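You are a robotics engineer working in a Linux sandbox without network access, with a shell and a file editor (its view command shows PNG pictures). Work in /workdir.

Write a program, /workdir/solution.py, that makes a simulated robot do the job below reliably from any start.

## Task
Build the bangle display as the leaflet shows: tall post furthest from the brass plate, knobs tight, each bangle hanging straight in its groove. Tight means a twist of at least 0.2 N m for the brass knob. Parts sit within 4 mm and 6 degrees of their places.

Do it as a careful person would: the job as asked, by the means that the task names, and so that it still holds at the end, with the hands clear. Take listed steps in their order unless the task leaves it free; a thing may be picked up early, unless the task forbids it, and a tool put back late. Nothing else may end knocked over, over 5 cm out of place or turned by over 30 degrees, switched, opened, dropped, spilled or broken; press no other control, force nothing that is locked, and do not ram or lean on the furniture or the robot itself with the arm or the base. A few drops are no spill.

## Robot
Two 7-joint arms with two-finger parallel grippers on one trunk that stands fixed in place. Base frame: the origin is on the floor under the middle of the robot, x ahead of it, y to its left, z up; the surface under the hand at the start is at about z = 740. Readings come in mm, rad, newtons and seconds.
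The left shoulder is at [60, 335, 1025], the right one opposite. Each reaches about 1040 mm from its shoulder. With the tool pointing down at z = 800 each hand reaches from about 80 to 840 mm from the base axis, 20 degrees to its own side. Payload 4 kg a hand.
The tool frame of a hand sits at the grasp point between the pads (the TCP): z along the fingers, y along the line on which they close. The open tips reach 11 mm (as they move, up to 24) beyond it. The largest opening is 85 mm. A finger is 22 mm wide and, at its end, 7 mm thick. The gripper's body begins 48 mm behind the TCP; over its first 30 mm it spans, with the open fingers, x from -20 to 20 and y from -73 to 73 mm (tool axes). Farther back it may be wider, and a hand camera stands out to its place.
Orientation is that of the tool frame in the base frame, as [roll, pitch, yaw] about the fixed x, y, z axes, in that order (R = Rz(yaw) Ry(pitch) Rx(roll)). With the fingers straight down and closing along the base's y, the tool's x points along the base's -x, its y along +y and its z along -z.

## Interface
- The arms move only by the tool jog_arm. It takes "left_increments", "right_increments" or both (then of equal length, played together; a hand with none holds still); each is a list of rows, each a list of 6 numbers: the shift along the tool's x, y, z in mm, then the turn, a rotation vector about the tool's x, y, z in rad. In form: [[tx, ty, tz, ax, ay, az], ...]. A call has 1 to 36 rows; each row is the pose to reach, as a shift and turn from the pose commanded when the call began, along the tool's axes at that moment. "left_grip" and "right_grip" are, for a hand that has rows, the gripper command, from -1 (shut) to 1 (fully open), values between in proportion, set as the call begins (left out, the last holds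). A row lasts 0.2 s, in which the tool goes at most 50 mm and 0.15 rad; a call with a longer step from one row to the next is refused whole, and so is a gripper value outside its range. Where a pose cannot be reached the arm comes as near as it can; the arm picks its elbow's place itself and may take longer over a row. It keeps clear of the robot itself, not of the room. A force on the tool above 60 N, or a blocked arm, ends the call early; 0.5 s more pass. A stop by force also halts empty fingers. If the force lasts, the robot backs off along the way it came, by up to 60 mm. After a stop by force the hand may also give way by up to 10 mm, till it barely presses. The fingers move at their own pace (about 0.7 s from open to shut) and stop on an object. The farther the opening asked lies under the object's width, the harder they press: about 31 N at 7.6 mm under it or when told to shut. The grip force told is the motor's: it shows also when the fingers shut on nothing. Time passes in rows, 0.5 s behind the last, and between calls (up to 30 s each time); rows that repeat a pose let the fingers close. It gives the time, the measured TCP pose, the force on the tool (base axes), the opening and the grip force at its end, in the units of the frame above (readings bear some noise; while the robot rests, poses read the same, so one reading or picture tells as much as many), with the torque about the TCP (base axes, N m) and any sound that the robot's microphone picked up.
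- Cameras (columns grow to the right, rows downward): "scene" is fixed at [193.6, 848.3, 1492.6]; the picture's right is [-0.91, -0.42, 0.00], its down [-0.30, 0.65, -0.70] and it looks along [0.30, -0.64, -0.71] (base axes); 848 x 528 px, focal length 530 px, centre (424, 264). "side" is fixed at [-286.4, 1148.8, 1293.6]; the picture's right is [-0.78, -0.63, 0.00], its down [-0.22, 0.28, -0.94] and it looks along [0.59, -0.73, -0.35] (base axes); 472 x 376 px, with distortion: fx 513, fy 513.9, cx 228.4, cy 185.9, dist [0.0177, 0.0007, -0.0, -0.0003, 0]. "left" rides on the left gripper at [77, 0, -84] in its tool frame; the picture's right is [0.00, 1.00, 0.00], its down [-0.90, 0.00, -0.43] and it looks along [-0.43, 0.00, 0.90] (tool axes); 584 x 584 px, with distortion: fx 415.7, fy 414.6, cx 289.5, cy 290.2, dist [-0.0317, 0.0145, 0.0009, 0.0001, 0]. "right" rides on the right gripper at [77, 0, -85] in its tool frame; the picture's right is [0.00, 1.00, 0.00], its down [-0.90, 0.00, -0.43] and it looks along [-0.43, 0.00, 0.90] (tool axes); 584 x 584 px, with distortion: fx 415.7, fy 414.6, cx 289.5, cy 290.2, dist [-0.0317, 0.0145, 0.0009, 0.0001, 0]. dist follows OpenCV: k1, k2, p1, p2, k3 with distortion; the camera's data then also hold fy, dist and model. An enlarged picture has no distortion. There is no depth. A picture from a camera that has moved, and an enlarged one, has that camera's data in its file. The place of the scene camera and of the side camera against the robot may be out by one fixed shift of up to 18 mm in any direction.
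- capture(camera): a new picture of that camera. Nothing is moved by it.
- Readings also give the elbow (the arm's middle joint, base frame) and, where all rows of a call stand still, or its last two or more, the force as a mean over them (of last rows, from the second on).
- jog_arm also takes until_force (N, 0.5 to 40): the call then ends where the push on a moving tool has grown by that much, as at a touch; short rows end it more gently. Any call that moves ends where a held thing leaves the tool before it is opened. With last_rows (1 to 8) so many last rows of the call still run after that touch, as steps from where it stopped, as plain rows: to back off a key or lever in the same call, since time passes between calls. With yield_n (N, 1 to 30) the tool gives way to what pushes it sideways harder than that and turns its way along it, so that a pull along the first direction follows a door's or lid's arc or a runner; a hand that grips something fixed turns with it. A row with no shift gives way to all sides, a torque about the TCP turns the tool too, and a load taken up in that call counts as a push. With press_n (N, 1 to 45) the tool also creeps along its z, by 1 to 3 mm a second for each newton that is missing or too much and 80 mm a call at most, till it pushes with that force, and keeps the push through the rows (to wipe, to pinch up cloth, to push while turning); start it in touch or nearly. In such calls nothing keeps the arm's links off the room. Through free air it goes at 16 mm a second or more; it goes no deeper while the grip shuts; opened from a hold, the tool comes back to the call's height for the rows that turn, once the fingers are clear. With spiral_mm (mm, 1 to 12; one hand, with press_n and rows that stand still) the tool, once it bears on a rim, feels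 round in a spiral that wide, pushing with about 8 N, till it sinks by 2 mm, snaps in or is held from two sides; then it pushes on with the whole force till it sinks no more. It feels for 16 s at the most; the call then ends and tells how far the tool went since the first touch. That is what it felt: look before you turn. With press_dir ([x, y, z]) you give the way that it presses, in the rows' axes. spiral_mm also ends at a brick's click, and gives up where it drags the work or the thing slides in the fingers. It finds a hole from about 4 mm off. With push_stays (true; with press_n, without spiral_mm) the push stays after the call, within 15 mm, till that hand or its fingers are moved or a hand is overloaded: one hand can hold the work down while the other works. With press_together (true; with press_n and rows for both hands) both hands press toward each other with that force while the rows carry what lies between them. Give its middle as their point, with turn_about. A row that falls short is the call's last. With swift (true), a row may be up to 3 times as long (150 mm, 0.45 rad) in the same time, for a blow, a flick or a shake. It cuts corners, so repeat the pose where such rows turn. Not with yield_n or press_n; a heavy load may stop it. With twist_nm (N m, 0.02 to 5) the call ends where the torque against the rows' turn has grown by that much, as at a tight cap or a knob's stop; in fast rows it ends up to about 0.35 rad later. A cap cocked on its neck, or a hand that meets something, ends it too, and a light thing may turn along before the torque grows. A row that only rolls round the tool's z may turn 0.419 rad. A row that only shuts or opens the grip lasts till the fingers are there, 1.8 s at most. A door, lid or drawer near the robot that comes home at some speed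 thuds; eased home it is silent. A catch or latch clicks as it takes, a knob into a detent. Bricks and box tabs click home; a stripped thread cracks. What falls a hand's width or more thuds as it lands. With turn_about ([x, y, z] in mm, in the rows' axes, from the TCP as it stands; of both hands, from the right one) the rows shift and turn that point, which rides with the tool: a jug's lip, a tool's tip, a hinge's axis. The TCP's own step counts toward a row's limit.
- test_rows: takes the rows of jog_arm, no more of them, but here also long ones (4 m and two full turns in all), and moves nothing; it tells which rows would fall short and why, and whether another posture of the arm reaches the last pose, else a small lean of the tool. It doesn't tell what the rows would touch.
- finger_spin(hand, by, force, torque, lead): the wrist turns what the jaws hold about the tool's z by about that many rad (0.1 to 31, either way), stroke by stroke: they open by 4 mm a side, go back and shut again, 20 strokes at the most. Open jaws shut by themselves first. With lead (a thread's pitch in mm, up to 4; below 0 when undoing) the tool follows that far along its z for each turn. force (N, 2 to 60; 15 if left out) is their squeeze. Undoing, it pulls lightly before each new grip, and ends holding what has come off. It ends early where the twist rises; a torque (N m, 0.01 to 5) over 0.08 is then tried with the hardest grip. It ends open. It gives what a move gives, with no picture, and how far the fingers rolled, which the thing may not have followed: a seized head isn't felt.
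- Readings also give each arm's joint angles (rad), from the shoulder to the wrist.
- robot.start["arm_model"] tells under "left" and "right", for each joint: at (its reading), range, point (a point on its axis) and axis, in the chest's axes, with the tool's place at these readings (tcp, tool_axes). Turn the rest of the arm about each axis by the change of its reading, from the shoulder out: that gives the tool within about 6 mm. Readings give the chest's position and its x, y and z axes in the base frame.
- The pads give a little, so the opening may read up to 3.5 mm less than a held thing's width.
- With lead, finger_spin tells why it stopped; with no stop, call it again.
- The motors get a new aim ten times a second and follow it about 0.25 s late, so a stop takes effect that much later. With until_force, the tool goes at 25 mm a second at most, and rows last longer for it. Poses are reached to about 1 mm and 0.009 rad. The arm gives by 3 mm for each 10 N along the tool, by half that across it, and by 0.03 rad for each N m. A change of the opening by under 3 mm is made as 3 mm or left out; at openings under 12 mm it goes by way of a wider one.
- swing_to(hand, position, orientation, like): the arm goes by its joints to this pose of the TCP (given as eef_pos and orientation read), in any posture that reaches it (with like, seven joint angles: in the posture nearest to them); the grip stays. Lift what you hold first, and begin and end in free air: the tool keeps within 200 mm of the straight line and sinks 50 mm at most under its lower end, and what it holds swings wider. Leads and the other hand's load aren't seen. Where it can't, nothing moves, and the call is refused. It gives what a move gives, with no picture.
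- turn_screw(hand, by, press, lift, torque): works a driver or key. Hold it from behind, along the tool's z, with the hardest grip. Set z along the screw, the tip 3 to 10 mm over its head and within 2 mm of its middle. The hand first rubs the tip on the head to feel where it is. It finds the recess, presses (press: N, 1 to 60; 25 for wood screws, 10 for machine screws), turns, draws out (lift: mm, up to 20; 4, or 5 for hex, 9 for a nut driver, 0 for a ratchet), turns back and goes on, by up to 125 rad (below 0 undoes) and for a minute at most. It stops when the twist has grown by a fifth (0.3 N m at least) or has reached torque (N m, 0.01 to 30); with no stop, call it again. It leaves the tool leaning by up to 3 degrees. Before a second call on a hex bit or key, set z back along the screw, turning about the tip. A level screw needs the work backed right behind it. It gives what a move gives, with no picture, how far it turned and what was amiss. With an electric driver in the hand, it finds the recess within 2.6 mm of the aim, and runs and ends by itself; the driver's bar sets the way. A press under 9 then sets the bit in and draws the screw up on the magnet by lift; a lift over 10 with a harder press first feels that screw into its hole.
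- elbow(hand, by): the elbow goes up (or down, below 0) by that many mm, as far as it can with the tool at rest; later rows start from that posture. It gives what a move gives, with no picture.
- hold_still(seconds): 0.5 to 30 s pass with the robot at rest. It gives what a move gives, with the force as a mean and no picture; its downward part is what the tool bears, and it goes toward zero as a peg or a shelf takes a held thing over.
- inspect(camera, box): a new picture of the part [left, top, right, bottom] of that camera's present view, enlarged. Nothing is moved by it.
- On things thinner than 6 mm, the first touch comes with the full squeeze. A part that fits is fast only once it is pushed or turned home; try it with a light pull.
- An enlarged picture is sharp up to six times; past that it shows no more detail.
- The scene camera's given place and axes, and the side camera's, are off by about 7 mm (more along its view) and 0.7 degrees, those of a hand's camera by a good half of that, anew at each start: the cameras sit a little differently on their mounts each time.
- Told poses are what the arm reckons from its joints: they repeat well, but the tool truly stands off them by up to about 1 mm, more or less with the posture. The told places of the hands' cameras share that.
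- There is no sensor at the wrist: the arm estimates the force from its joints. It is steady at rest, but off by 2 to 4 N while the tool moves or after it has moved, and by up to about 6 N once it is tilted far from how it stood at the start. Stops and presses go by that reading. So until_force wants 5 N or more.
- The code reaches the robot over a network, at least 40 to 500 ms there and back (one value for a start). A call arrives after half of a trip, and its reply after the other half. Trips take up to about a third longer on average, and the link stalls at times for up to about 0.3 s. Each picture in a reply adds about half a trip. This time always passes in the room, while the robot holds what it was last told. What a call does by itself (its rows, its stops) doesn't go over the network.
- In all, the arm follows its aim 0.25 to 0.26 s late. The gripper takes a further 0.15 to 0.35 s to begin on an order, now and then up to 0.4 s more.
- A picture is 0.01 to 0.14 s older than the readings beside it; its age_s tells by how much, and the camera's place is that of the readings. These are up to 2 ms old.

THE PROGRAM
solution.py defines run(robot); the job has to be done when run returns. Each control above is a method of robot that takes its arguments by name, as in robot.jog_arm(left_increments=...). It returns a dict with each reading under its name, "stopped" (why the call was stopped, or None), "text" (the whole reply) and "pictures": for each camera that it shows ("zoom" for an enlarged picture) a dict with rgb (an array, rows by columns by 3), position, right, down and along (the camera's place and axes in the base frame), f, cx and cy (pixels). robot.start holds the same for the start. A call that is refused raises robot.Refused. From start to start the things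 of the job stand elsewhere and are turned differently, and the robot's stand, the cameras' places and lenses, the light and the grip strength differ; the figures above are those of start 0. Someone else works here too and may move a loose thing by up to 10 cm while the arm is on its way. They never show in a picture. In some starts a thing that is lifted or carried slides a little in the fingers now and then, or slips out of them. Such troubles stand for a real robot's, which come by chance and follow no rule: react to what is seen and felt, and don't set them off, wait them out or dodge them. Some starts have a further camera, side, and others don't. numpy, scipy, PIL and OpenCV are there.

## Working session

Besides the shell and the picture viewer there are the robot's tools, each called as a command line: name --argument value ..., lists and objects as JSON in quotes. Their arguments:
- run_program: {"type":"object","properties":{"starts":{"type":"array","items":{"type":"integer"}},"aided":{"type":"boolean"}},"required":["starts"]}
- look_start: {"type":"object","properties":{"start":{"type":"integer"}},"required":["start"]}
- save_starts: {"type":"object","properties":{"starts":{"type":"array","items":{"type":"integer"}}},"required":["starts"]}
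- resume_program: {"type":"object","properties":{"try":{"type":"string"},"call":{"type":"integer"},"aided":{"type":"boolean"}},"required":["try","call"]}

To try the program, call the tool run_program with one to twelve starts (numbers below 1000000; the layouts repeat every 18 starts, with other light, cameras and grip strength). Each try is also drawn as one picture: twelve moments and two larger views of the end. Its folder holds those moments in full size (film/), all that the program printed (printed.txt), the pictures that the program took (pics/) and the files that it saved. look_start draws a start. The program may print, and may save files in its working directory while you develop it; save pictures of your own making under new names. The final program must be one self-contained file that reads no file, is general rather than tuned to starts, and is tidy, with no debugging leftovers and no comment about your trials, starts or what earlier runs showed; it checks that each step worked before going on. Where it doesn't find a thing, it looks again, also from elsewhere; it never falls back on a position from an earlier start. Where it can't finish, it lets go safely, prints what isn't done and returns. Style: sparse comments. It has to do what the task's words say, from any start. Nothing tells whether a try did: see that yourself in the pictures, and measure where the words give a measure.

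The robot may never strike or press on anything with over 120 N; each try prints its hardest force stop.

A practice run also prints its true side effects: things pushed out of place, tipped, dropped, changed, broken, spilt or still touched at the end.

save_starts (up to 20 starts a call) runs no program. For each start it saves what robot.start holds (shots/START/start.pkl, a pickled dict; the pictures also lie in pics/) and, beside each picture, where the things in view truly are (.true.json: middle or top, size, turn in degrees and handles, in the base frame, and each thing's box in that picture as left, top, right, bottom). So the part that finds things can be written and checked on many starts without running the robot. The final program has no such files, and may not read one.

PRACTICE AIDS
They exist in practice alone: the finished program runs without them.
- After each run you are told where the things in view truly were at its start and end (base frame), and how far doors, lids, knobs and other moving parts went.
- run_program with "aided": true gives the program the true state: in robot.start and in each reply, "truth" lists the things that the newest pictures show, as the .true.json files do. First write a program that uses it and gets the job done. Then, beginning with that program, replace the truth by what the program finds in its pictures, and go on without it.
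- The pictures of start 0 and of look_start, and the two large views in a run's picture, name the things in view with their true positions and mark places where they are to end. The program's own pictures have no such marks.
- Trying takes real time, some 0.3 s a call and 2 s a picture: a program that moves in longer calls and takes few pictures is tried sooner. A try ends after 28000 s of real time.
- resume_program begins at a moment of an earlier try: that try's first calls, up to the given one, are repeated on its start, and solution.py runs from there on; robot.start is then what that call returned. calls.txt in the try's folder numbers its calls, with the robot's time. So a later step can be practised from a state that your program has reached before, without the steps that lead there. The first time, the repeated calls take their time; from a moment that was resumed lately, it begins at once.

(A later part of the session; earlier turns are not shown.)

```bash
cd /workdir; sed -n 400,746p src/b_see.py
```

```text
             ('velvet', grid(np.r_[-120:-25:15, 30:125:15], (-7, 7), [10]), 1.0),
             ('velvet', grid(np.r_[-120:-25:30, 30:125:30], (-27, 27), [0]), -0.3),
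             ('wood', grid((-34, 34), (-8, 8), [10]), -0.5)]

    def hub_top(self, pose):
        """The edges of the hub's upper face, with the hole unless the bar lies on its side."""
        if abs(pose[2, 2]) < abs(pose[2, 1]):
            return along_path((square(2, 1) * (HUB[0], HUB[2], np.sign(pose[2, 1]) * HUB[1]) / 2)[:, (0, 2, 1)], 2)
        z = np.sign(pose[2, 2]) * HUB[2] / 2
        return np.vstack([along_path(square(HUB[0], z), 2), along_path(square(TENON_WIDTH + 0.7, z), 1.5)])

    def outline(self, view, pose):
        eye = apply(inverse(pose), view.eye)
        facing, distance = np.arctan2(eye[2], eye[1]), np.hypot(eye[1], eye[2])
        xs = np.arange(HUB[0] / 2 + 4.5, BAR_END - 4, 2.0)
        radii = np.interp(xs, *self.profile.T)
        slopes = (np.interp(xs + 0.1, *self.profile.T) - radii) / 0.1
        rows = []
        for side in (-1, 1):
            spread = np.arccos(np.clip((radii + slopes * (side * eye[0] - xs)) / distance, -1, 1))
            for turn in (facing - spread, facing + spread):
                out = np.c_[np.zeros(len(xs)), np.cos(turn), np.sin(turn)]
                points = side * xs[:, None] * X + radii[:, None] * out
                rows.append(np.hstack([points, unit(side * X + slopes[:, None] * out)])[abs(side * eye[0] - xs) < 1.4 * distance])
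            cap = np.vstack([circle(r, side * x) for x, r in self.profile[-3:]])[:, ::-1]
            end = silhouette(view, pose, [cap], [2])
            rows.append(end[side * end[:, 0] > BAR_END - 3.5])
        rows = np.vstack(rows)
        rows = rows[view.without(pose, [self.hub]).sees(view.project(apply(pose, rows[:, :3])))]
        return np.vstack([rows, self.hub_top(pose)])

    def in_hand(self, view, guess, doubt):
        return self.fit([view], guess, doubt * np.array([3, 0.3, 2, 0.3, 2.5, 0.3]), view.tool)


class Knob(Part):
    """Its frame is in the middle of its underside."""
    kind, lift, cell, plain, faint, tolerance = 'knob', 35.0, 2.0, 0.6, 0.5, 4.0
    centre = Z * 9.0
    likes = turns(Z, range(0, 360, 15))
    variants = [turn @ tilt for tilt, step in zip(turns(Y, range(0, 181, 30)), (360, 45, 30, 20, 30, 45, 360))
                for turn in turns(Z, range(0, 360, step))]
    near, adrift, play = (4, 4, 0.4, 0.1, 0.1, 0.01), (2, 2, 3, 6, 6, 0.01), (0.3, 0.3, 3, 0.1, 0.1, 0.01)
    slides, swings = (-4, 4, 8), (0,)
    rests, strays = attitudes([RACK_TOP]), [attitudes(range(0, 49, 6))]
    lays = [[frame(Z * z) @ tilt @ frame(-Z * 9) for tilt in turns(Y, tilts)]
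            for z, tilts in ((9, (0, 0)), (12, (20, 0)), (13, (35, 0)), (13, (90, 90)), (13, (125, 90)), (11, (180, 180)))]
    grips = [Grip(frame((0, 0, 26), DOWN), 25.0, 38.0, 20.0, 3.0, 60.0, 0)]
    grips += [Grip(taken(frame(axes=rot(Y * rad(tilt))) @ frame(-Z * 7), lean, 10), 25.0, 36.0, 28.0, 6.0, 60.0, regrips)
              for tilt, lean, regrips in ((90, 35, 1), (-90, -25, 1), (-90, 0, 1), (90, 0, 2), (-90, 35, 2), (180, 45, 2), (180, 0, 3))]
    grips += [Grip(taken(turn @ LYING @ frame(-Z * 10), lean, 10), 22.5, 36.0, 28.0, 6.0, 60.0, 2)
              for lean in (0, 35) for turn in turns(Z, (45, 90, 135, -45, -90, -135))]
    hulls = [np.vstack([circle(radius, z, 32) for radius, z in KNOB_PROFILE])]
    balls = balls([centre], 14)
    marks = [('brass', np.vstack([circle(6, 12, 8), circle(10, 12, 12)]), 1.0), ('brass', circle(21, 10, 16), -1.0)]

    def shows_underside(self, view, pose):
        return angle(-pose[:3, 2], view.eye - pose[:3, 3]) < 65

    def outline(self, view, pose):
        rims = [along_path(circle(KNOB_PROFILE[0][0], 0), 1.2), along_path(circle(STUD_RADIUS, 0), 0.6)]
        return np.vstack([silhouette(view, pose, self.hulls, [1.2])] + rims * int(self.shows_underside(view, pose)))

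    def fit_stray(self, views, guess):
        """It is likeliest to stand upright. An underside is evenly lit, which the dome never is."""
        fit = super().fit_stray(views, guess)
        face, votes = apply(fit.pose, np.vstack([circle(radius, 0) for radius in (5.5, 7, 8.5)])), []
        for view in views:
            pixels = view.project(face)
            if self.shows_underside(view, fit.pose) and view.sees(pixels).mean() > 0.8:
                tones = read(view.layers, pixels)[:, 0]
                votes.append(2 * ramp(tones.std() / (tones.mean() + 10), 0.09, 0.04) - 1)
        return Fit(fit.pose, fit.quality * (1 + 0.1 * (fit.pose[2, 2] > 0.98) + 0.3 * sum(votes) / (len(votes) + 0.5)))

    def examine(self, views, guess):
        fit = super().examine(views, self.stood(guess))
        if fit.pose[2, 2] > np.cos(rad(15)):
            return Fit(self.fit(views, self.stood(fit.pose), (1, 1, 1, 0.1, 0.1, 0.01)).pose, fit.quality)
        return fit

    def stood(self, pose):
        return frame(apply(pose, self.centre) - self.centre)

    def in_hand(self, view, guess, doubt):
        return self.fit([view], guess, doubt * np.array([2.5, 0.3, 0.7, 0.1, 0.5, 0.01]))


class Ring(Part):
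    """A bangle; its frame is in its middle, x along its axis."""
    lift, cell, plain, faint, sure, likely, seen, tolerance = 90.0, 3.0, 0.55, 0.35, 0.68, 0.68, 0.55, 3.5
    likes = [flip @ turn for flip in turns(Z, (0, 180)) for turn in turns(X, range(0, 360, 5))]
    near, adrift, play = (3, 3, 0, 0, 1, 2), (4, 4, 4, 0, 8, 8), (4, 2, 1, 0, 2, 4)
    slides = swings = ()
    rests = attitudes([RING_STAND], range(0, 180, 6))
    strays = [attitudes(range(5, 96, 10), range(0, 360, 12), turns(Y, (0, 15, 30, 45, 65, 90))),
              attitudes([tier.height - RING_SAG for tier in TIERS], range(0, 180, 6))]
    lays = [(lay, frame(Z * BEAD_RADIUS) @ LYING) for lay in (frame(Z * BEAD_RADIUS) @ LYING, frame(Z * (RING_RADIUS + BEAD_RADIUS)))]
    grips = [Grip(frame((0, 0, 53), np.c_[Y, X, -Z]), 2 * BEAD_RADIUS, 20.0, 13.0, 2.0, 50.0, 0)] + [
        Grip(taken(LYING, lean, 4, tip=13.5), 2 * (RING_RADIUS + BEAD_RADIUS), 85.0, 16.0, 4.0, 70.0, regrips)
        for lean, regrips in ((50, 0), (0, 1))]
    line = circle(RING_RADIUS, 0, 60)[:, ::-1]
    hulls = [np.vstack([circle(RING_RADIUS + BEAD_RADIUS * np.cos(a) - 0.15, BEAD_RADIUS * np.sin(a), 60)
                        for a in np.linspace(-np.pi / 2, np.pi / 2, 11)])[:, ::-1]]
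    balls = balls(line[::3], 6)

    def __init__(self, colour):
        self.colour, self.kind = colour, f'{colour} bangle'
        arc = self.line[::3][self.line[::3, 2] > -1]
        self.marks = [(colour, arc, 1.0), (colour, np.vstack([arc + 13 * X, arc - 13 * X]), -1.0),
                      (colour, grid([0], (-52, 52), [0]), -0.3)]

    @property
    def stray_marks(self):
        arc = self.line[::3][self.line[::3, 2] > -20]
        return [(self.colour, arc, 1.0), (self.colour, np.vstack([arc + 13 * X, arc - 13 * X, 0.62 * arc, 1.38 * arc])[::3], -0.8)]

    def outline(self, view, pose):
        """Seen edge-on, the two ends of the row of beads."""
        rows = silhouette(view, pose, self.hulls, [0.5])
        return rows[abs(rows[:, 3]) > 0.6]

    def fit(self, views, guess, doubt, about=None):
        """Of a bangle on edge only the upper part counts, since the box or a bar hides the rest."""
        floor = guess[2, 3] - RING_STAND + BOX_TOP if abs(guess[2, 0]) < 0.3 else TABLE_Z
        return fit_ring(views, self.colour, guess, doubt, about, floor)

    def spot(self, views, guess):
        return self.fit(views, guess, (3, 5, 0, 0, 1.5, 4))

    def edge_on(self, view, pose):
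        return abs(pose[:3, 0] @ unit(pose[:3, 3] - view.eye)) < 0.3

    def by_ends(self, view, rough, doubt):
        ends = fit_edges([view], self, rough.pose, np.r_[doubt, 0.01, 0.01, 0.01])
        return Fit(ends.pose if ends.quality > 0.5 else rough.pose, rough.quality)

    def locate(self, view, guess):
        rough = fit_ring([view], self.colour, guess, self.near, upright(guess))
        return self.by_ends(view, rough, (0.2, 2.5, 0.3)) if self.edge_on(view, guess) else rough

    def in_hand(self, view, guess, doubt):
        if not self.edge_on(view, guess):
            return fit_ring([view], self.colour, guess, (3 * doubt, 0.5, 2 * doubt, 0, 6 * doubt, 0), view.tool)
        return self.by_ends(view, fit_ring([view], self.colour, guess, (0.7, 4, 0, 0, 0, 0.7)), (0.3, 3, 5))


POSTS = {tier: Post(tier) for tier in TIERS}
BAR, KNOB = Bar(), Knob()
RINGS = {colour: Ring(colour) for tier in TIERS for colour in tier.colours}


# ---------------------------------------------------------------- finding parts

FAINT = 0.8


def search(views, marks, poses, around, reach, cell, count=5):
    """Slides these poses of a part over the table, and gives the places where the pictures best show its materials."""
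    points = np.vstack([points for _, points, _ in marks])
    names = [name for name, points, _ in marks for _ in points]
    weights = [weight / len(points) for _, points, weight in marks for _ in points]
    pad, size = int(max(np.hypot(*apply(pose, points).T[:2]).max() for pose in poses) / cell) + 2, 2 * int(reach / cell) + 1
    xs, ys = (around[k] + cell * (np.arange(size + 2 * pad) - pad - size // 2) for k in (0, 1))
    plane = np.stack(np.meshgrid(xs, ys, [0.0], indexing='ij'), -1)[:, :, 0]
    maps = {}
    best, which = np.full((size, size), -9, np.float32), np.zeros((size, size), int)
    for index, pose in enumerate(poses):
        score = np.zeros_like(best)
        for name, weight, (i, j, k) in zip(names, weights, (apply(pose, points) / (cell, cell, 2)).round().astype(int).tolist()):
            if (name, k) not in maps:
                seen = np.array([view.sample(name, plane + Z * 2 * k, np.nan) for view in views])
                maps[name, k] = ((np.nansum(seen, 0) + 0.003) / ((~np.isnan(seen)).sum(0) + 0.01)).astype(np.float32)
            score += np.float32(weight) * maps[name, k][pad + i:pad + i + size, pad + j:pad + j + size]
        which[score > best] = index
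        best = np.maximum(best, score)
    found, gap = [], int(20 / cell)
    for _ in range(count):
        i, j = np.unravel_index(best.argmax(), best.shape)
        found.append(Fit(shifted(poses[which[i, j]], (xs[pad + i], ys[pad + j], 0)), float(best[i, j])))
        best[max(i - gap, 0):i + gap + 1, max(j - gap, 0):j + gap + 1] = -9
    return found


def edges_in_space(views, around, reach):
    """The middles and directions of straight wooden edges round a place that two of the pictures could both be showing."""
    found = []
    for (eye, rays), (other_eye, other_rays) in combinations([(view.eye, view.wooden_edges()) for view in views], 2):
        rays, other_rays = np.repeat(rays, len(other_rays), 0), np.tile(other_rays, (len(rays), 1, 1))
        ends = []
        for start, ways, apex, fan in ((eye, rays, other_eye, other_rays), (other_eye, other_rays, eye, rays)):
            plane = unit(np.cross(fan[:, 0], fan[:, 1]))[:, None]
            ends.append(start + ways * (plane @ (apex - start) / (ways * plane).sum(2))[..., None])
        first, along = ends[0][:, 0], unit(ends[0][:, 1] - ends[0][:, 0])
        spans = np.sort(((ends - first[:, None]) * along[:, None]).sum(3))
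        low, high = spans[..., 0].max(0), spans[..., 1].min(0)
        middles, heights = first + along * (low + high)[:, None] / 2, np.hstack(ends)[..., 2] - TABLE_Z
        keep = ((high - low > 20) & (np.ptp(spans, axis=2).max(0) < 230) & (heights.min(1) > -5) & (heights.max(1) < 250)
                & (np.linalg.norm((middles - around)[:, :2], axis=1) < reach))
        found += zip(middles[keep], along[keep])
    return found


def matches(view, part, pose, reach):
    rows = part.outline(view, pose)
    rows = rows[view.sees(view.project(apply(pose, rows[:, :3])))]
    if not len(rows):
        return np.zeros((0, 3)), np.zeros((0, 2)), np.zeros((0, 2)), np.zeros(0), np.zeros(0)
    return (rows[:, :3],) + view.edges(apply(pose, rows[:, :3]), rows[:, 3:] @ pose[:3, :3].T, reach)


def snap(views, part, posed):
    """The step that puts most of the outline on edges, tried over the three directions that move it most."""
    tracks = []
    for view in views:
        points, _, normals, _, _ = matches(view, part, posed(np.zeros(6)), 1)
        if len(points):
            every = 1 + len(points) // 150
            points, normals = points[::every], normals[::every]
            pixels = view.project(apply(posed(np.zeros(6)), points))
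            moves = np.array([view.project(apply(posed(0.1 * d), points)) - pixels for d in np.eye(6)]) * 10
            tracks.append((view, pixels, normals, moves))
    if not tracks:
        return np.zeros(6)
    across = np.hstack([(moves * normals).sum(2) for _, _, normals, moves in tracks])
    sizes, directions = np.linalg.eigh(across @ across.T / across.shape[1])
    counts = np.minimum(np.sqrt(np.maximum(sizes[3:], 0)) * 1.7, (5, 14, 22)).astype(int)
    steps = grid(*(np.arange(-n, n + 1) * 2 / max(n, 1) for n in counts)) @ directions[:, 3:].T
    score = sum(view.contrast(pixels + np.tensordot(steps, moves, 1), normals).sum(1) for view, pixels, normals, moves in tracks)
    return steps[(score * (1 - 0.012 * (steps ** 2).sum(1))).argmax()]


def varied(guess, doubt, about):
    """The guess as a function of six steps, each a multiple of its doubt along or about an axis of `about`."""
    about = guess if about is None else about
    doubt, back = np.asarray(doubt, float), inverse(about) @ guess
    return lambda step: nudged(about, step * doubt) @ back


def fit_edges(views, part, guess, doubt, about=None):
    """Draws a part's outline onto the edges in the pictures.

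    The quality is the share of the outline that lies on edges, taken in the direction that is worst supported.
    """
    posed = varied(guess, doubt, about)

    def misses(step):
        pose = posed(step)
        return np.concatenate([((view.project(apply(pose, points)) - pixels) * normals).sum(1)
                               for view, (points, pixels, normals, _, _) in zip(views, found)])

    step = snap(views, part, posed)
    for reach in (6, 4, 3, 2, 5):
        found = [matches(view, part, posed(step), reach) for view in views]
        strong = np.concatenate([f[4] for f in found]) > FAINT
        if strong.sum() < 12:
            return Fit(guess, 0.0)
        miss = misses(step)
        slopes = np.array([(misses(step + 0.01 * d) - miss) / 0.01 for d in np.eye(6)]).T
        change = np.zeros(6)
        for width in np.geomspace(reach, max(reach / 5, 0.5), 8):
            weights = 0.3 * strong / (width ** 2 + (miss + slopes @ change) ** 2)
            change = -np.linalg.solve(slopes.T * weights @ slopes + np.eye(6), slopes.T * weights @ miss + step)
        previous, step = step, step + change
    scales = np.concatenate([view.scale(apply(guess, f[0])) for view, f in zip(views, found)])
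    good = strong & (abs(miss) < np.clip(0.6 * scales, 1.3, 2.5))
    support = eigh(slopes[good].T @ slopes[good] + 30 * np.eye(6), slopes.T @ slopes + 30 * np.eye(6), eigvals_only=True)
    return Fit(posed(previous), float(min(good.mean(), 0.5 * (good.mean() + support[0]))))


def fit_ring(views, colour, guess, doubt, about=None, floor=0.0):
    """Lays a drawn bangle, as far as it is above `floor`, over the pixels of its colour; the quality is how well they agree."""
    free, stepped = np.flatnonzero(doubt), varied(guess, doubt, about)
    gains = [np.where(view.mask > 0, view.material(colour) - 0.45, 0).astype(np.float32) for view in views]

    def posed(values):
        return stepped(values @ np.eye(6)[free])

    def cover(pose):
        points = apply(pose, Ring.line)
        points = points[points[:, 2] > floor]
        gain = area = 0.0
        for view, gains_here in zip(views if len(points) else [], gains):
            pixels, radii = view.project(points), 0.88 * BEAD_RADIUS * view.scale(points)
            low = np.maximum((pixels - radii[:, None]).min(0) - 2, 0).astype(int)
            high = np.minimum((pixels + radii[:, None]).max(0) + 3, view.mask.shape[::-1]).astype(int)
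            if (high <= low).any():
                continue
            drawn = np.zeros((high - low)[::-1], np.uint8)
            for (u, v), radius in zip(((pixels - low) * 16).astype(int).tolist(), (radii * 16 - 8).astype(int).tolist()):
                cv2.circle(drawn, (u, v), max(radius, 1), 255, -1, cv2.LINE_AA, 4)
            window = np.s_[low[1]:high[1], low[0]:high[0]]
            size = 255 * view.scale(guess[:3, 3]) ** 2
            gain += float((drawn * gains_here[window]).sum()) / size
            area += float((drawn * view.mask[window]).sum()) / size
        return gain, area

    values = np.zeros(len(free))
    for size in (0.7, 0.2):
        simplex = values + size * np.vstack([np.zeros(len(free)), np.eye(len(free))])
        values = minimize(lambda v: 3 * v @ v - cover(posed(v))[0], values, method='Nelder-Mead',
                          options=dict(initial_simplex=simplex, xatol=0.02, fatol=0.3, maxfev=200)).x
    gain, area = cover(posed(values))
    return Fit(posed(values), 0.45 + gain / area if area > 150 else 0.0)


def plate_shows(view, plinth):
    """How much yellower the middle of the plinth's front is than its ends."""
    if apply(inverse(plinth), view.eye)[1] > -PLINTH[1] / 2 - 60:
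        return 0.0
    tones = []
    for xs in (np.arange(-40, 41, 4), np.r_[-110:-65:4, 70:111:4]):
        pixels = view.project(apply(plinth, grid(xs, [-PLINTH[1] / 2], (-18, -15, -12))))
        pixels = pixels[view.sees(pixels)].round().astype(int)
        if len(pixels) < 20:
            return 0.0
        red, green, blue = np.median(view.rgb[pixels[:, 1], pixels[:, 0]], axis=0) + 4
        tones.append(green * green / (red * blue))
    return float(np.log(tones[0] / tones[1]))


def calibrate(views, plinth):
    """The camera's mounting error and the plinth's pose, from views of it and of the wide open pads."""
    doubt = np.array([5, 5, 8, 1, 1, 1, 30, 30, 0.4, 0.02, 0.02, 10])
    state = np.zeros(12)
    part, pads = Plinth(), Pads()
    unmasked = [view.without(view.tool, []) for view in views]
    for view in unmasked:
        view.mask[:] = 1

    def sightings(state):
        for view in views + unmasked:
            view.remount(state[:6])
        return [(view, part, nudged(plinth, state[6:])) for view in views] + [(view, pads, view.tool) for view in unmasked]

    def misses(state):
        miss = np.concatenate([((view.project(apply(pose, points)) - pixels) * normals).sum(1)[strength > FAINT]
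                               for (view, _, pose), (points, pixels, normals, _, strength) in zip(sightings(state), found)])
        return np.r_[np.sign(miss) * width * np.sqrt(np.log1p((miss / width) ** 2)), 2 * state / doubt]

    for turn, reach in enumerate((16, 12, 8, 5, 8, 4, 2)):
        found = [matches(*seen, reach) for seen in sightings(state)[:None if turn > 3 else len(views)]]
        width = max(reach / 4, 0.7)
        state = least_squares(misses, state, x_scale=doubt).x
    quality = min(np.mean(abs(matches(*seen, 4)[3]) < 1.3) for seen in sightings(state)[:len(views)])
    return state[:6], Fit(nudged(plinth, state[6:]), quality)
```

```bash
cd /workdir; cat src/c_arm.py
```

```text
# ---------------------------------------------------------------- the arm

class Trouble(Exception):
    """A step that did not work out."""


class Missing(Trouble):
    """A part that is nowhere to be seen on the table."""


class Refusal(Trouble):
    """A call that the robot would not carry out."""


def backed(tool, distance):
    return tool @ frame((0, 0, -distance))


def levelled(tool):
    """The pose without a slight sideways lean, so that both fingers are equally low."""
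    lean, pads = np.arctan2(tool[2, 1], -tool[2, 2]), frame(15 * Z)
    return tool @ pads @ frame(axes=rot(X * lean)) @ inverse(pads) if abs(lean) < rad(20) else tool


def hand_balls(opening):
    tip = np.interp(opening, (29, 51, 85), (24, 21, 11))
    gap = opening / 2
    finger = np.vstack([balls(grid((-7, 0, 7), [gap + 4], [tip - 4]), 4), balls(grid((-5, 5), [gap + 6.5], tip - np.r_[13, 24, 35]), 7),
                        [(0, gap + 19, tip - 50, 14), (0, gap / 2 + 40, -50, 14), (0, 55, -72, 16)]])
    body = [(-12, 0, -56, 9), (12, 0, -56, 9), (0, 0, -72, 25), (0, 0, -105, 40), (0, 0, -150, 45), (0, 0, -200, 46),
            (0, 0, -250, 46), (0, 0, -300, 50), (84, 0, -104, 21), (56, 0, -112, 20), (-44, 0, -106, 22),
            (58, -25, -160, 27), (58, 25, -160, 27)]
    return np.vstack([finger, finger * (1, -1, 1, 1), body])


def posture(start, hand, angles):
    """The tool's pose and the joints' places at these joint angles."""
    model = start['arm_model'][hand]
    link = frame(start['chest position'], np.array(start['chest axes']).T)
    places = []
    for point, axis, home, value in zip(np.array(model['point']), np.array(model['axis']), model['at'], angles):
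        places.append(apply(link, point))
        turn = rot(unit(axis) * (value - home))
        link = link @ frame(point - turn @ point, turn)
    return link @ frame(model['tcp'], np.array(model['tool_axes']).T), places


class Arm:
    """The left arm. `aim` follows the commanded pose, since the rows of a move count from it."""

    def __init__(self, robot):
        self.robot = robot
        self.state = dict(robot.start)
        self.aim = self.pose
        self.mount = np.zeros(6)
        self.holding = None
        self.stalled = self.wary = False
        tool, joints = posture(robot.start, 'left', np.zeros(7))
        self.shoulder = joints[1]
        self.links = np.linalg.norm(np.diff([joints[1], joints[3], joints[5], tool[:3, 3]], axis=0), axis=1)

    @property
    def pose(self):
        return frame(self.state['left_eef_pos'], Rotation.from_euler('xyz', self.state['left_orientation']).as_matrix())

    @property
    def opening(self):
        return self.state['left_opening']

    def call(self, control, **arguments):
        try:
            reply = getattr(self.robot, control)(**arguments)
        except self.robot.Refused as refusal:
            raise Refusal(f'{control} was refused: {refusal}')
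        self.state.update(reply)
        if reply.get('stopped'):
            self.aim = self.pose
        if self.holding and self.opening < self.holding - 5:
            self.holding = None
            raise Trouble('it slipped out of the fingers')
        return reply

    def elbow_for(self, tool, spare=10):
        """Where the elbow is at its highest for this pose, or None if the pose is out of reach."""
        upper, fore, hand = self.links
        wrist = apply(tool, (0, 0, -hand))
        span = np.linalg.norm(wrist - self.shoulder)
        if not 260 + spare < span < upper + fore - spare:
            return None
        out = (wrist - self.shoulder) / span
        along = (upper ** 2 - fore ** 2 + span ** 2) / (2 * span)
        elbow = self.shoulder + along * out + np.sqrt(upper ** 2 - along ** 2) * unit(Z - out[2] * out)
        return elbow if angle(wrist - elbow, tool[:3, 2]) < 116 - spare / 3 else None

    def ease(self, tool):
        """By how many degrees the wrist is from straight and the upper arm from upright, where the joints wind up."""
        elbow, wrist = self.elbow_for(tool), apply(tool, (0, 0, -self.links[2]))
        forward = unit((wrist - self.shoulder) * (1, 1, 0))
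        return min(angle(wrist - elbow, tool[:3, 2]), 110 - angle(elbow - self.shoulder, forward))

    def split(self, tool):
        """The wrist's roll, counted from its stop, the yaw that it gives, and the lean that is left."""
        _, _, z, w = Rotation.from_matrix(tool[:3, :3] @ DOWN).as_quat()
        bearing = heading(tool[:3, 3] - self.shoulder)
        roll = (np.degrees(2 * np.arctan2(z, w)) - bearing) % 360
        return roll, bearing + roll, rotvec(rot(-Z * rad(bearing + roll)) @ tool[:3, :3] @ DOWN)

    def reaches(self, *tools):
        for tool in tools:
            sideways = abs(90 - angle(tool[:3, 2], np.cross(Z, tool[:3, 3] - self.shoulder)))
            if self.elbow_for(tool) is None or abs(self.split(tool)[0] - 180) > 162 - 0.8 * sideways:
                return False
        return True

    def within_reach(self, tool):
        """The pose with the wrist leaned as far as is needed to bring it into reach."""
        axis = unit(np.cross(Z, tool[:3, 3] - self.shoulder))
        for lean in sorted(range(-45, 46, 3), key=abs):
            leaned = frame(tool[:3, 3], rot(axis * rad(lean)) @ tool[:3, :3])
            if self.elbow_for(leaned, 20 if lean else 10) is not None:
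                return leaned
        return tool

    def line(self, start, goal, pace, turn=0.13):
        """Poses on the straight way, eased at both ends; the wrist never rolls through its stop, nor gets out of reach."""
        (_, yaw, lean), (_, last_yaw, last_lean) = self.split(start), self.split(goal)
        count = np.ceil(max(apart(start, goal) / pace, (rad(abs(last_yaw - yaw)) + np.linalg.norm(last_lean - lean)) / turn, 1))
        shares = np.arange(1, count + 1) / count if count < 3 or pace < 10 else np.r_[np.arange(0.5, count), count] / count
        path = [frame(start[:3, 3] + t * (goal[:3, 3] - start[:3, 3]),
                      rot(Z * rad(yaw + t * (last_yaw - yaw))) @ rot(lean + t * (last_lean - lean)) @ DOWN) for t in shares]
        outs = np.array([backed(tool, self.links[2])[:3, 3] for tool in [start] + path]) - self.shoulder
        spans = np.linalg.norm(outs, axis=1)
        excess = np.maximum(spans - max(spans[0], spans[-1], self.links[:2].sum() - 11), 0)
        path = [shifted(tool, -by) for tool, by in zip(path, (unit(outs) * excess[:, None])[1:])]
        return path if max(map(apart, [start] + path, path)) < 49 else self.line(start, goal, 0.8 * pace, 0.8 * turn)

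    def move(self, *goals, pace=45.0, **options):
        """Straight moves from goal to goal; tells why they were stopped, if they were."""
        path = []
        for start, goal in zip((self.aim,) + goals, goals):
            path += self.line(start, goal, pace) + [goal] * (not options)
        while path:
            rows = []
            while path and len(rows) < 36 and (not rows or np.linalg.norm(rows[-1][3:]) < 2.6):
                last = path.pop(0)
                step = inverse(self.aim) @ last
                rows.append(np.r_[step[:3, 3], rotvec(step[:3, :3])].tolist())
            self.aim = last
            stopped = self.call('jog_arm', left_increments=rows, **options).get('stopped')
            if stopped:
                return stopped
        return None

    def travel(self, *goals, **options):
        """A move through free air, which has to arrive. Once it has met something, the arm goes on slowly and by feel."""
        if self.wary:
            options['until_force'] = 15
        for _ in range(2):
            stopped = self.move(*goals, **options)
            if self.give_way() or stopped:
                self.wary = True
                raise Trouble(f'the arm was stopped: {stopped or "it touches something"}')
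            off = inverse(self.aim) @ self.pose
            if np.linalg.norm(off[:3, 3]) < 2 and np.linalg.norm(rotvec(off[:3, :3])) < 0.015:
                return
            self.aim, goals = self.pose, goals[-1:]
        if apart(self.pose, goals[-1]) > 8 or turned(self.pose, goals[-1]) > 8:
            self.stalled = True
            raise Trouble('the arm fell short of its goal')

    def give_way(self):
        """Backs away from whatever pushes on the hand; tells whether anything did."""
        for turn in range(4):
            push = np.array(self.state['left_contact_force'])
            if np.linalg.norm(push) < 11:
                break
            self.aim = self.pose
            self.move(shifted(self.aim, 4 * unit(push)))
        return turn > 0

    def align(self, goal, point=(0, 0, 0), within=0.5):
        """Brings a point that rides with the tool to where this pose would have it."""
        for _ in range(4):
            error = apply(goal, point) - apply(self.pose, point)
            if np.linalg.norm(error * (1, 1, 0.4)) < within:
                return
            self.move(shifted(self.aim, error))

    def feel(self, goal, pace=5.0, force=7):
        """A slow move that ends at a touch; tells whether there was one."""
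        return bool(self.move(goal, pace=pace, until_force=force))

    def rest(self, rows=2, **options):
        return self.call('jog_arm', left_increments=[[0.0] * 6] * rows, **options)

    def press(self, force, **options):
        self.rest(4, press_n=force, press_dir=(-self.aim[2, :3]).tolist(), **options)
        self.aim = self.pose

    def roll(self, by, sink=0.0):
        count = int(np.ceil(abs(by) / 0.41))
        rows = [[0, 0, sink * k / count, 0, 0, by * k / count] for k in range(1, count + 1)]
        self.aim = self.aim @ frame((0, 0, sink), rot(Z * by))
        return self.call('jog_arm', left_increments=rows).get('stopped')

    def grip(self, opening):
        self.holding = None
        self.rest(1, left_grip=opening / 42.5 - 1)

    def raise_elbow(self):
        best = self.elbow_for(self.pose)
        if best is not None and best[2] - self.state['left_elbow'][2] > 40:
            self.call('elbow', hand='left', by=float(best[2] - self.state['left_elbow'][2]))

    def swing(self, hand, angles):
        tool = posture(self.robot.start, hand, angles)[0]
        self.call('swing_to', hand=hand, position=tool[:3, 3].tolist(), like=[float(value) for value in angles],
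                  orientation=Rotation.from_matrix(tool[:3, :3]).as_euler('xyz').tolist())

    def wound_up(self):
        return self.stalled or max(abs(self.state['left_joint angles'][joint]) for joint in (0, 2, 4)) > 2.1

    def unwind(self, is_free):
        """Swings in stages to a posture with the elbow up and the forearm untwisted, if the tool's way is free."""
        self.stalled = False
        easy = [-rad(heading(self.pose[:3, 3] - self.shoulder)), 0.15, 0, 1.3, 0, 1.69, 0]
        way = np.linspace(self.state['left_joint angles'], easy, 13)
        if is_free([posture(self.robot.start, 'left', angles)[0] for angles in way]):
            with suppress(Refusal):
                for angles in way[3::3]:
                    self.swing('left', angles)
                    self.aim = self.pose

    def look(self):
        picture = self.call('capture', camera='left')['pictures']['left']
        return View(picture, self.pose, self.opening, self.mount)

    def zoom(self, view, points):
        """An enlarged picture round these points of the present view."""
        pixels = view.project(points)
        size = np.array(view.mask.shape[::-1])
        half = np.clip(np.ptp(pixels, axis=0).max() / 2 + 12, size.min() / 12, size.min() / 2)
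        middle = np.clip((pixels.min(0) + pixels.max(0)) / 2, half, size - half)
        box = np.r_[middle - half, middle + half].round().astype(int).tolist()
        return View(self.call('inspect', camera='left', box=box)['pictures']['zoom'], self.pose, self.opening, self.mount)

    def park_other(self):
        """Folds the right arm up, out of the way."""
        self.swing('right', [0.0, -0.6, 0.0, 1.2, 0.0, 1.5, self.state['right_joint angles'][6]])
```

```bash
cd /workdir; cat src/d_job.py
```

```text
# ---------------------------------------------------------------- getting about

HIGH_Z = TABLE_Z + 280
LOW_Z = TABLE_Z + 95
STEEPEST = 58.0
WIDE = 85.0
LEAFLET_X = 580.0
NOTHING = np.zeros((0, 4))


class Thing:
    """A part and where it is believed to be.

    slot: its place on the display, once it is there. stray: whether it lies otherwise than it was supplied.
    """

    def __init__(self, part, pose, stray=False):
        self.part, self.pose, self.stray, self.slot = part, pose, stray, None

    @property
    def middle(self):
        return apply(self.pose, self.part.centre)


def viewpoint(target, distance, yaw, lean):
    """The tool's pose at which the camera looks straight at a point."""
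    tool = facing(yaw, lean)
    along = np.array([-np.sin(rad(CAMERA_PITCH)), 0, np.cos(rad(CAMERA_PITCH))])
    return shifted(tool, np.asarray(target) - apply(tool, CAMERA_AT + distance * along))


def carried(pose, spheres):
    return np.c_[apply(pose, spheres[:, :3]), spheres[:, 3]]


class Workspace:
    """The things on the table, and the hand's ways among them."""

    def __init__(self, robot):
        self.arm = Arm(robot)
        self.plinth, self.shifty = frame(), False
        self.things = []
        self.load = self.grip = None
        self.balked = []

    @property
    def held(self):
        return self.grip.held

    def at(self, *slot):
        return next((thing for thing in self.things if thing.slot == slot), None)

    def loose(self, part):
        return [thing for thing in self.things if thing.part is part and not thing.slot and thing is not self.load]

    def missing(self, part):
        return part.count - sum(thing.part is part for thing in self.things)

    def floor(self):
        """The height that the hand keeps over whatever may stand about unknown."""
        if any(map(self.missing, POSTS.values())):
            return HIGH_Z
        tops = [carried(thing.pose, thing.part.balls)[:, 2].max() + 25 for thing in self.things if thing.slot and self.shifty]
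        return max([LOW_Z + 100 * self.arm.wary] + tops)

    def gaps(self, tools, skip=(), opening=None, load=None):
        """At each pose, the least gap from the hand and its load to other things, and their lowest point."""
        if load is None:
            load = carried(self.held, self.load.part.balls) if self.load else NOTHING
        mine = np.vstack([hand_balls(self.arm.opening if opening is None else opening), load])
        others = np.vstack([carried(thing.pose, thing.part.balls) for thing in self.things
                            if thing is not self.load and thing not in skip] + [carried(self.plinth, Plinth.balls)])
        rows = []
        for tool in tools:
            centres = apply(tool, mine[:, :3])
            rows.append(((cdist(centres, others[:, :3]) - mine[:, 3:] - others[:, 3]).min(), (centres[:, 2] - mine[:, 3]).min()))
        return np.array(rows).T

    def is_free(self, tools):
        gap, lowest = self.gaps(tools, opening=WIDE)
        return gap.min() > 25 and lowest.min() > max(self.floor(), TABLE_Z + 120)

    def route(self, goal, start=None):
        """The shortest way to a pose that keeps clear of things: straight, or out, up, across, down and in."""
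        arm, floor = self.arm, self.floor()
        start = arm.aim if start is None else start
        end_gaps, end_heights = self.gaps([start, goal])
        tightest = min(4, end_gaps.min() - 2)
        legs = {}

        def toll(a, b):
            key = a.tobytes() + b.tobytes()
            if key not in legs:
                path = arm.line(a, b, 14, 0.1)
                gap, lowest = self.gaps(path)
                near = cdist([tool[:2, 3] for tool in path], [start[:2, 3], goal[:2, 3]]) < 20
                under = np.where(near, np.minimum(end_heights, floor), floor).min(1) - lowest
                legs[key] = np.inf
                if gap.min() > tightest and under.max() < 5:
                    legs[key] = ((np.maximum(25 - gap, 0) ** 2 + np.maximum(under + 15, 0) ** 2 * ~near.any(1)).sum()
                                 + 5000 * sum(not arm.reaches(tool) for tool in path[::-3]))
            return legs[key]

        def outward(tool, by):
            return shifted(tool, by * unit((tool[:3, 3] - self.plinth[:3, 3]) * (1, 1, 0)))

        def climbs(tool, lowest, z):
            lifted = shifted(tool, Z * max(floor - lowest, 0))
            ways = [[tool]] + [[lifted, outward(lifted, by)] for by in (30, 70)]
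            return [way + [arm.within_reach(at_height(way[-1], z))] for way in ways]

        low, high = sorted((start[2, 3], goal[2, 3]))
        routes = [[start, goal]]
        for z in np.r_[low, np.arange(high, max(high + 1, HIGH_Z + 260), 20)]:
            ups, downs = climbs(start, end_heights[0], z), climbs(goal, end_heights[1], z)
            routes += [[start, *up, goal] for up in ups] + [[start, *down[::-1], goal] for down in downs]
            routes += [[start, *up, *down[::-1], goal] for up in ups for down in downs]
        routes = [[(a, b) for a, b in zip(stops, stops[1:]) if abs(a - b).max() > 0.01] for stops in routes]
        best, least = None, np.inf
        for length, index in sorted((sum(apart(a, b) + 30 for a, b in route), index) for index, route in enumerate(routes)):
            cost = length
            for a, b in routes[index]:
                if cost < least:
                    cost += toll(a, b)
            if cost < least:
                best, least = [b for _, b in routes[index]] or [goal], cost
        if best:
            return best
        for out in (backed(start, 70), outward(start, 45)) if start is arm.aim else ():
            if arm.reaches(out) and self.gaps(arm.line(start, out, 7))[0].min() > tightest - 3:
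                with suppress(Trouble):
                    return [out] + self.route(goal, out)
        raise Trouble('there is no clear way for the hand')

    def go(self, goal, opening=None):
        arm = self.arm
        if arm.wound_up():
            self.rise(HIGH_Z + 120)
            arm.unwind(self.is_free)
        if opening and opening < arm.opening - 3:
            arm.grip(opening)
        arm.travel(*self.route(goal))
        arm.raise_elbow()
        if opening and opening > arm.opening + 3:
            arm.grip(opening)

    def rise(self, height=HIGH_Z + 50):
        arm = self.arm
        if arm.pose[2, 3] < height - 5:
            arm.travel(*self.route(arm.within_reach(at_height(arm.pose, height))))

    def overlook(self, target, distance, yaw, lean):
        """A picture of a place from the pose nearest to the one asked for that is free and in easy reach."""
        for turn, tilt, farther in sorted(grid((0, -20, 20, -45, 45, -90, 90), range(-30, 31, 10), range(-60, 241, 30)),
                                          key=lambda c: abs(c) @ (0.5, 1, 0.3) - 0.01 * c[2]):
            tool = viewpoint(target, distance + farther, yaw + turn, lean + tilt)
            if self.arm.reaches(tool) and self.arm.ease(tool) > 18 and self.is_free([tool]):
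                self.go(tool, None if self.load else WIDE)
                return self.arm.look()
        raise Trouble('the place cannot be looked at')

    def hand_for(self, thing, pose, grip, wish, ways=(), skip=()):
        """Of the tool poses that have a part at this pose, the one that has room and is turned least from `wish`, with its cost.

        `ways` are further shifts from it, in the base frame, at which the hand has to fit as well.
        """
        arm = self.arm
        ground = carried(pose, thing.part.balls)
        ground = (ground[:, 2] - ground[:, 3]).min()
        least, best = np.inf, None
        for tool in (pose @ like @ inverse(grip.held) for like in thing.part.likes):
            if angle(tool[:3, 2], -Z) > STEEPEST or backed(tool, 300)[0, 3] > max(LEAFLET_X, tool[0, 3] + 130):
                continue
            cost = turned(wish, tool) + sum(200 * ramp(turned(tool, other), 80, 0) for other in self.balked if apart(tool, other) < 30)
            tools = [tool, backed(tool, grip.overlap + 6)] + [shifted(tool, by) for by in ways]
            if cost < least and arm.reaches(*tools):
                column = [shifted(tools[-1], Z * up) for up in range(20, 160, 20)]
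                gaps, lowest = self.gaps(tools + column, (thing, *skip), grip.opening, NOTHING)
                gap = gaps[:len(tools)].min()
                cost += 15 * max(10 - gap, 0) + 3 * np.clip(20 - gaps.min(), 0, 30) + 3 * max(30 - min(map(arm.ease, tools)), 0)
                if gap > -3 and lowest[0] > ground - 3 and cost < least:
                    least, best = cost, tool
        return least, best


# ---------------------------------------------------------------- keeping track of things

class Lookout(Workspace):
    """Finds the parts, and finds them again when they have been moved or dropped."""

    def __init__(self, robot):
        super().__init__(robot)
        self.whereabouts, self.astray, self.losses = {}, [], Counter()

    def places(self, first):
        """Where to look for a loose part: where it is expected, then round that, then all over the table."""
        table = grid((380, 600), (520, 280, 40, -200), [TABLE_Z])
        return [np.r_[first[:2], TABLE_Z]] + sorted(table, key=lambda place: np.linalg.norm(place[:2] - first[:2]))

    def without(self, view, things=()):
        """The picture without what these things and the hand's load cover."""
        for thing in things:
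            view = view.without(thing.pose, thing.part.hulls, 3 if thing.slot else 6)
        return view.without(view.tool @ self.held, self.load.part.hulls) if self.load else view

    def without_display(self, view, but=()):
        return self.without(view, [thing for thing in self.things if thing.slot and thing not in but])

    def find_plinth(self, place, reach):
        view = self.overlook(place, 500, heading(place - self.arm.shoulder) + 35, -5)
        return view, search([view], Plinth.marks, Plinth.rests, place, reach, 5, 1)[0]

    def survey(self):
        """Finds the plinth and its plate, learns how the camera sits on the hand, and finds the parts beside it."""
        arm = self.arm
        arm.park_other()
        arm.travel(at_height(arm.pose, max(arm.pose[2, 3], HIGH_Z + 50)))
        for y in (150, -50, 350):
            view, found = self.find_plinth(np.array([480, y, TABLE_Z]), 300)
            if found.quality > 0.85:
                break
        else:
            raise Trouble('the plinth is not in sight')
        middle = found.pose[:3, 3]
        views = [view] + [self.overlook(middle, 370, yaw, lean) for yaw, lean in ((30, -10), (190, 15), (100, 0))]
        plinth = fit_edges([view], Plinth(), found.pose, (6, 6, 6, 0.1, 0.1, 3)).pose
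        mount, fit = calibrate(views, at_height(upright(plinth), middle[2]))
        if fit.quality < 0.55:
            raise Trouble('the pictures of the plinth do not agree')
        arm.mount = mount
        for view in views:
            view.remount(mount)
        self.plinth = self.face_plate(views, fit.pose)
        self.find_supply()

    def face_plate(self, views, plinth):
        """Turns the plinth's frame so that the brass plate is at -y."""
        sides = [plinth @ turn for turn in turns(Z, (0, 180))]
        for _ in range(2):
            for side in sides:
                if max(plate_shows(view, side) for view in views) > 0.1:
                    return side
            sides.sort(key=lambda side: -side[0, 1])
            views = [self.overlook(apply(side, (0, -PLINTH[1] / 2, -15)), 380, heading(side[:3, 1]), -15) for side in sides]
        raise Trouble('the brass plate is not in sight')

    def find_supply(self):
        """The tall post is looked for first, since it could pass for the short one."""
        posts = [POSTS[tier] for tier in TIERS[::-1]]
        for place in self.places(self.plinth[:3, 3] + (-40, 240, 0)):
            views = [self.overlook(place + 60 * Z, 430, yaw, 10) for yaw in (80, 150)]
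            for post in posts:
                self.note(views, post, place)
            if not any(map(self.missing, posts)):
                break
        else:
            raise Missing('a post is not in sight')
        rack = np.mean([self.loose(post)[0].middle for post in posts], axis=0)
        for part in (BAR, KNOB):
            self.whereabouts[part] = rack
            for view in views:
                if self.missing(part):
                    self.note([view], part, rack)
        self.whereabouts.update({ring: self.plinth[:3, 3] + (-30, -300, 0) for ring in RINGS.values()})

    def note(self, views, part, around):
        """Enters the parts of one kind that the pictures show round a place as they are supplied, but none that may be upset."""
        seen = [self.without_display(view) for view in views]
        if isinstance(part, Post):
            others = [thing for post in POSTS.values() if post is not part for thing in self.loose(post)]
            seen = [self.without(view, others).without(self.plinth, Plinth.hulls) for view in seen]
        guesses = search(seen, part.marks, part.rests, around, 260, part.cell)
        fits = [part.weighed(seen, part.spot(seen, guess.pose)) for guess in guesses if guess.quality > part.plain]
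        found = [Thing(part, fit.pose) for fit in sorted(fits, key=lambda fit: -fit.quality) if fit.quality > part.sure]
        known, kept = self.loose(part), []
        updates = [thing for thing in found if any(apart(thing.pose, other.pose) < 130 for other in known)]
        room = len(known) + self.missing(part) * (self.losses[part] < 2)
        for thing in [thing for thing in known if thing.stray] + updates + known + found:
            if len(kept) < room and all(np.linalg.norm(thing.middle - k.middle) > 22 for k in kept):
                kept.append(thing)
        self.things = [thing for thing in self.things if thing not in known] + kept

    def without_known(self, view):
        return self.without(view, [thing for thing in self.things if thing is not self.load]).without(self.plinth, Plinth.rim, 2)

    def hunt(self, views, part, around):
        """Enters a missing part however it lies; the likeliest places in the pictures are looked at closely."""
        seen = [self.without_known(view) for view in views]
        fits = [(guess.quality, part.fit_stray(seen, guess.pose)) for guess in part.seek(seen, around, 220) if guess.quality > part.faint]
        tried = []
        for _, fit in sorted(fits, key=lambda pair: -pair[0] * pair[1].quality):
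            middle = apply(fit.pose, part.centre)
            fresh = len(tried) < 3 and all(np.linalg.norm(middle - other) > 22 for other in tried)
            if self.missing(part) and fresh and fit.quality > 0.7 * part.likely:
                tried.append(middle)
                fit = self.study(part, fit.pose)
                if fit.quality > part.likely:
                    self.things.append(Thing(part, fit.pose, stray=True))

    def study(self, part, guess):
        """Fits a part to enlarged pictures from three sides, or more if it is hidden from some."""
        middle, views = apply(guess, part.centre), []
        size = np.linalg.norm(np.vstack(part.hulls) - part.centre, axis=1).max()
        for roll in (60, 180, 300, 240, 120):
            if sum(view.sees(view.project(middle)) for view in views) < 3:
                view = self.overlook(middle, 230 + size, heading(middle - self.arm.shoulder) + roll, 5)
                views.append(self.without_known(self.arm.zoom(view, middle + circle(60 + size, 0))))
        return part.examine(views, guess)

    def scan_box(self, place):
        """Enters the bangles that stand in their box, from a picture that has it in its middle."""
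        for _ in range(2):
            view = self.overlook(place, 380, 180, 30)
            for ring in RINGS.values():
                self.note([view], ring, place)
            boxed = [thing.middle for ring in RINGS.values() for thing in self.loose(ring) if not thing.stray]
            if not boxed or np.linalg.norm((np.median(boxed, axis=0) - place)[:2]) < 110:
                return
            place = np.r_[np.median(boxed, axis=0)[:2], TABLE_Z]

    def rummage(self, part, place):
        """Looks for a missing part round a place, and brings its neighbours up to date."""
        place, missing = np.r_[place[:2], TABLE_Z], self.missing(part)
        self.rise()
        if isinstance(part, Ring):
            self.scan_box(place)
            if self.missing(part) < missing:
                return
        posts = [POSTS[tier] for tier in TIERS[::-1]]
        views = [self.overlook(place + 30 * Z, 400, yaw, 5) for yaw in [300] * any(map(self.missing, posts)) + [200, 90]]
        for kind in posts + [BAR, KNOB]:
            if kind is part or any(np.linalg.norm((thing.middle - place)[:2]) < 220 and not thing.stray for thing in self.loose(kind)):
                self.note(views, kind, place)
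        for kind in posts + [part] * (part not in posts):
            if self.missing(kind):
                self.hunt(views, kind, place)

    def find(self, part):
        """The loose parts of this kind; they are looked for if none is known."""
        for place in [] if self.loose(part) else self.places(self.whereabouts[part]):
            self.rummage(part, place)
            if self.loose(part):
                break
        if not self.loose(part):
            raise Missing(f'no {part.kind} is in sight')
        return self.loose(part)

    def lose(self, thing, touched=True):
        """Strikes a thing from the list; it will be looked for where it was last. If it was touched, that counts twice."""
        self.things.remove(thing)
        self.whereabouts[thing.part] = thing.middle
        self.astray.append(thing.part)
        self.losses[thing.part] += 1 + touched

    def relocate(self):
        """Finds the plinth anew, and takes what stands on it to have gone along."""
        self.shifty = True
        self.rise()
        view, found = self.find_plinth(self.plinth[:3, 3], 130)
        views = [view, self.overlook(found.pose[:3, 3], 450, 170, 10)]
        fit = fit_edges(views, Plinth(), found.pose, (4, 4, 0.3, 0.01, 0.01, 2))
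        self.shifty = False
        if fit.quality > 0.5:
            plinth = min((fit.pose @ turn for turn in turns(Z, (0, 180))), key=lambda pose: turned(pose, self.plinth))
            if apart(plinth, self.plinth) > 2 or turned(plinth, self.plinth) > 1:
                for thing in self.things:
                    if thing.slot:
                        thing.pose = plinth @ inverse(self.plinth) @ thing.pose
                self.plinth = plinth
```

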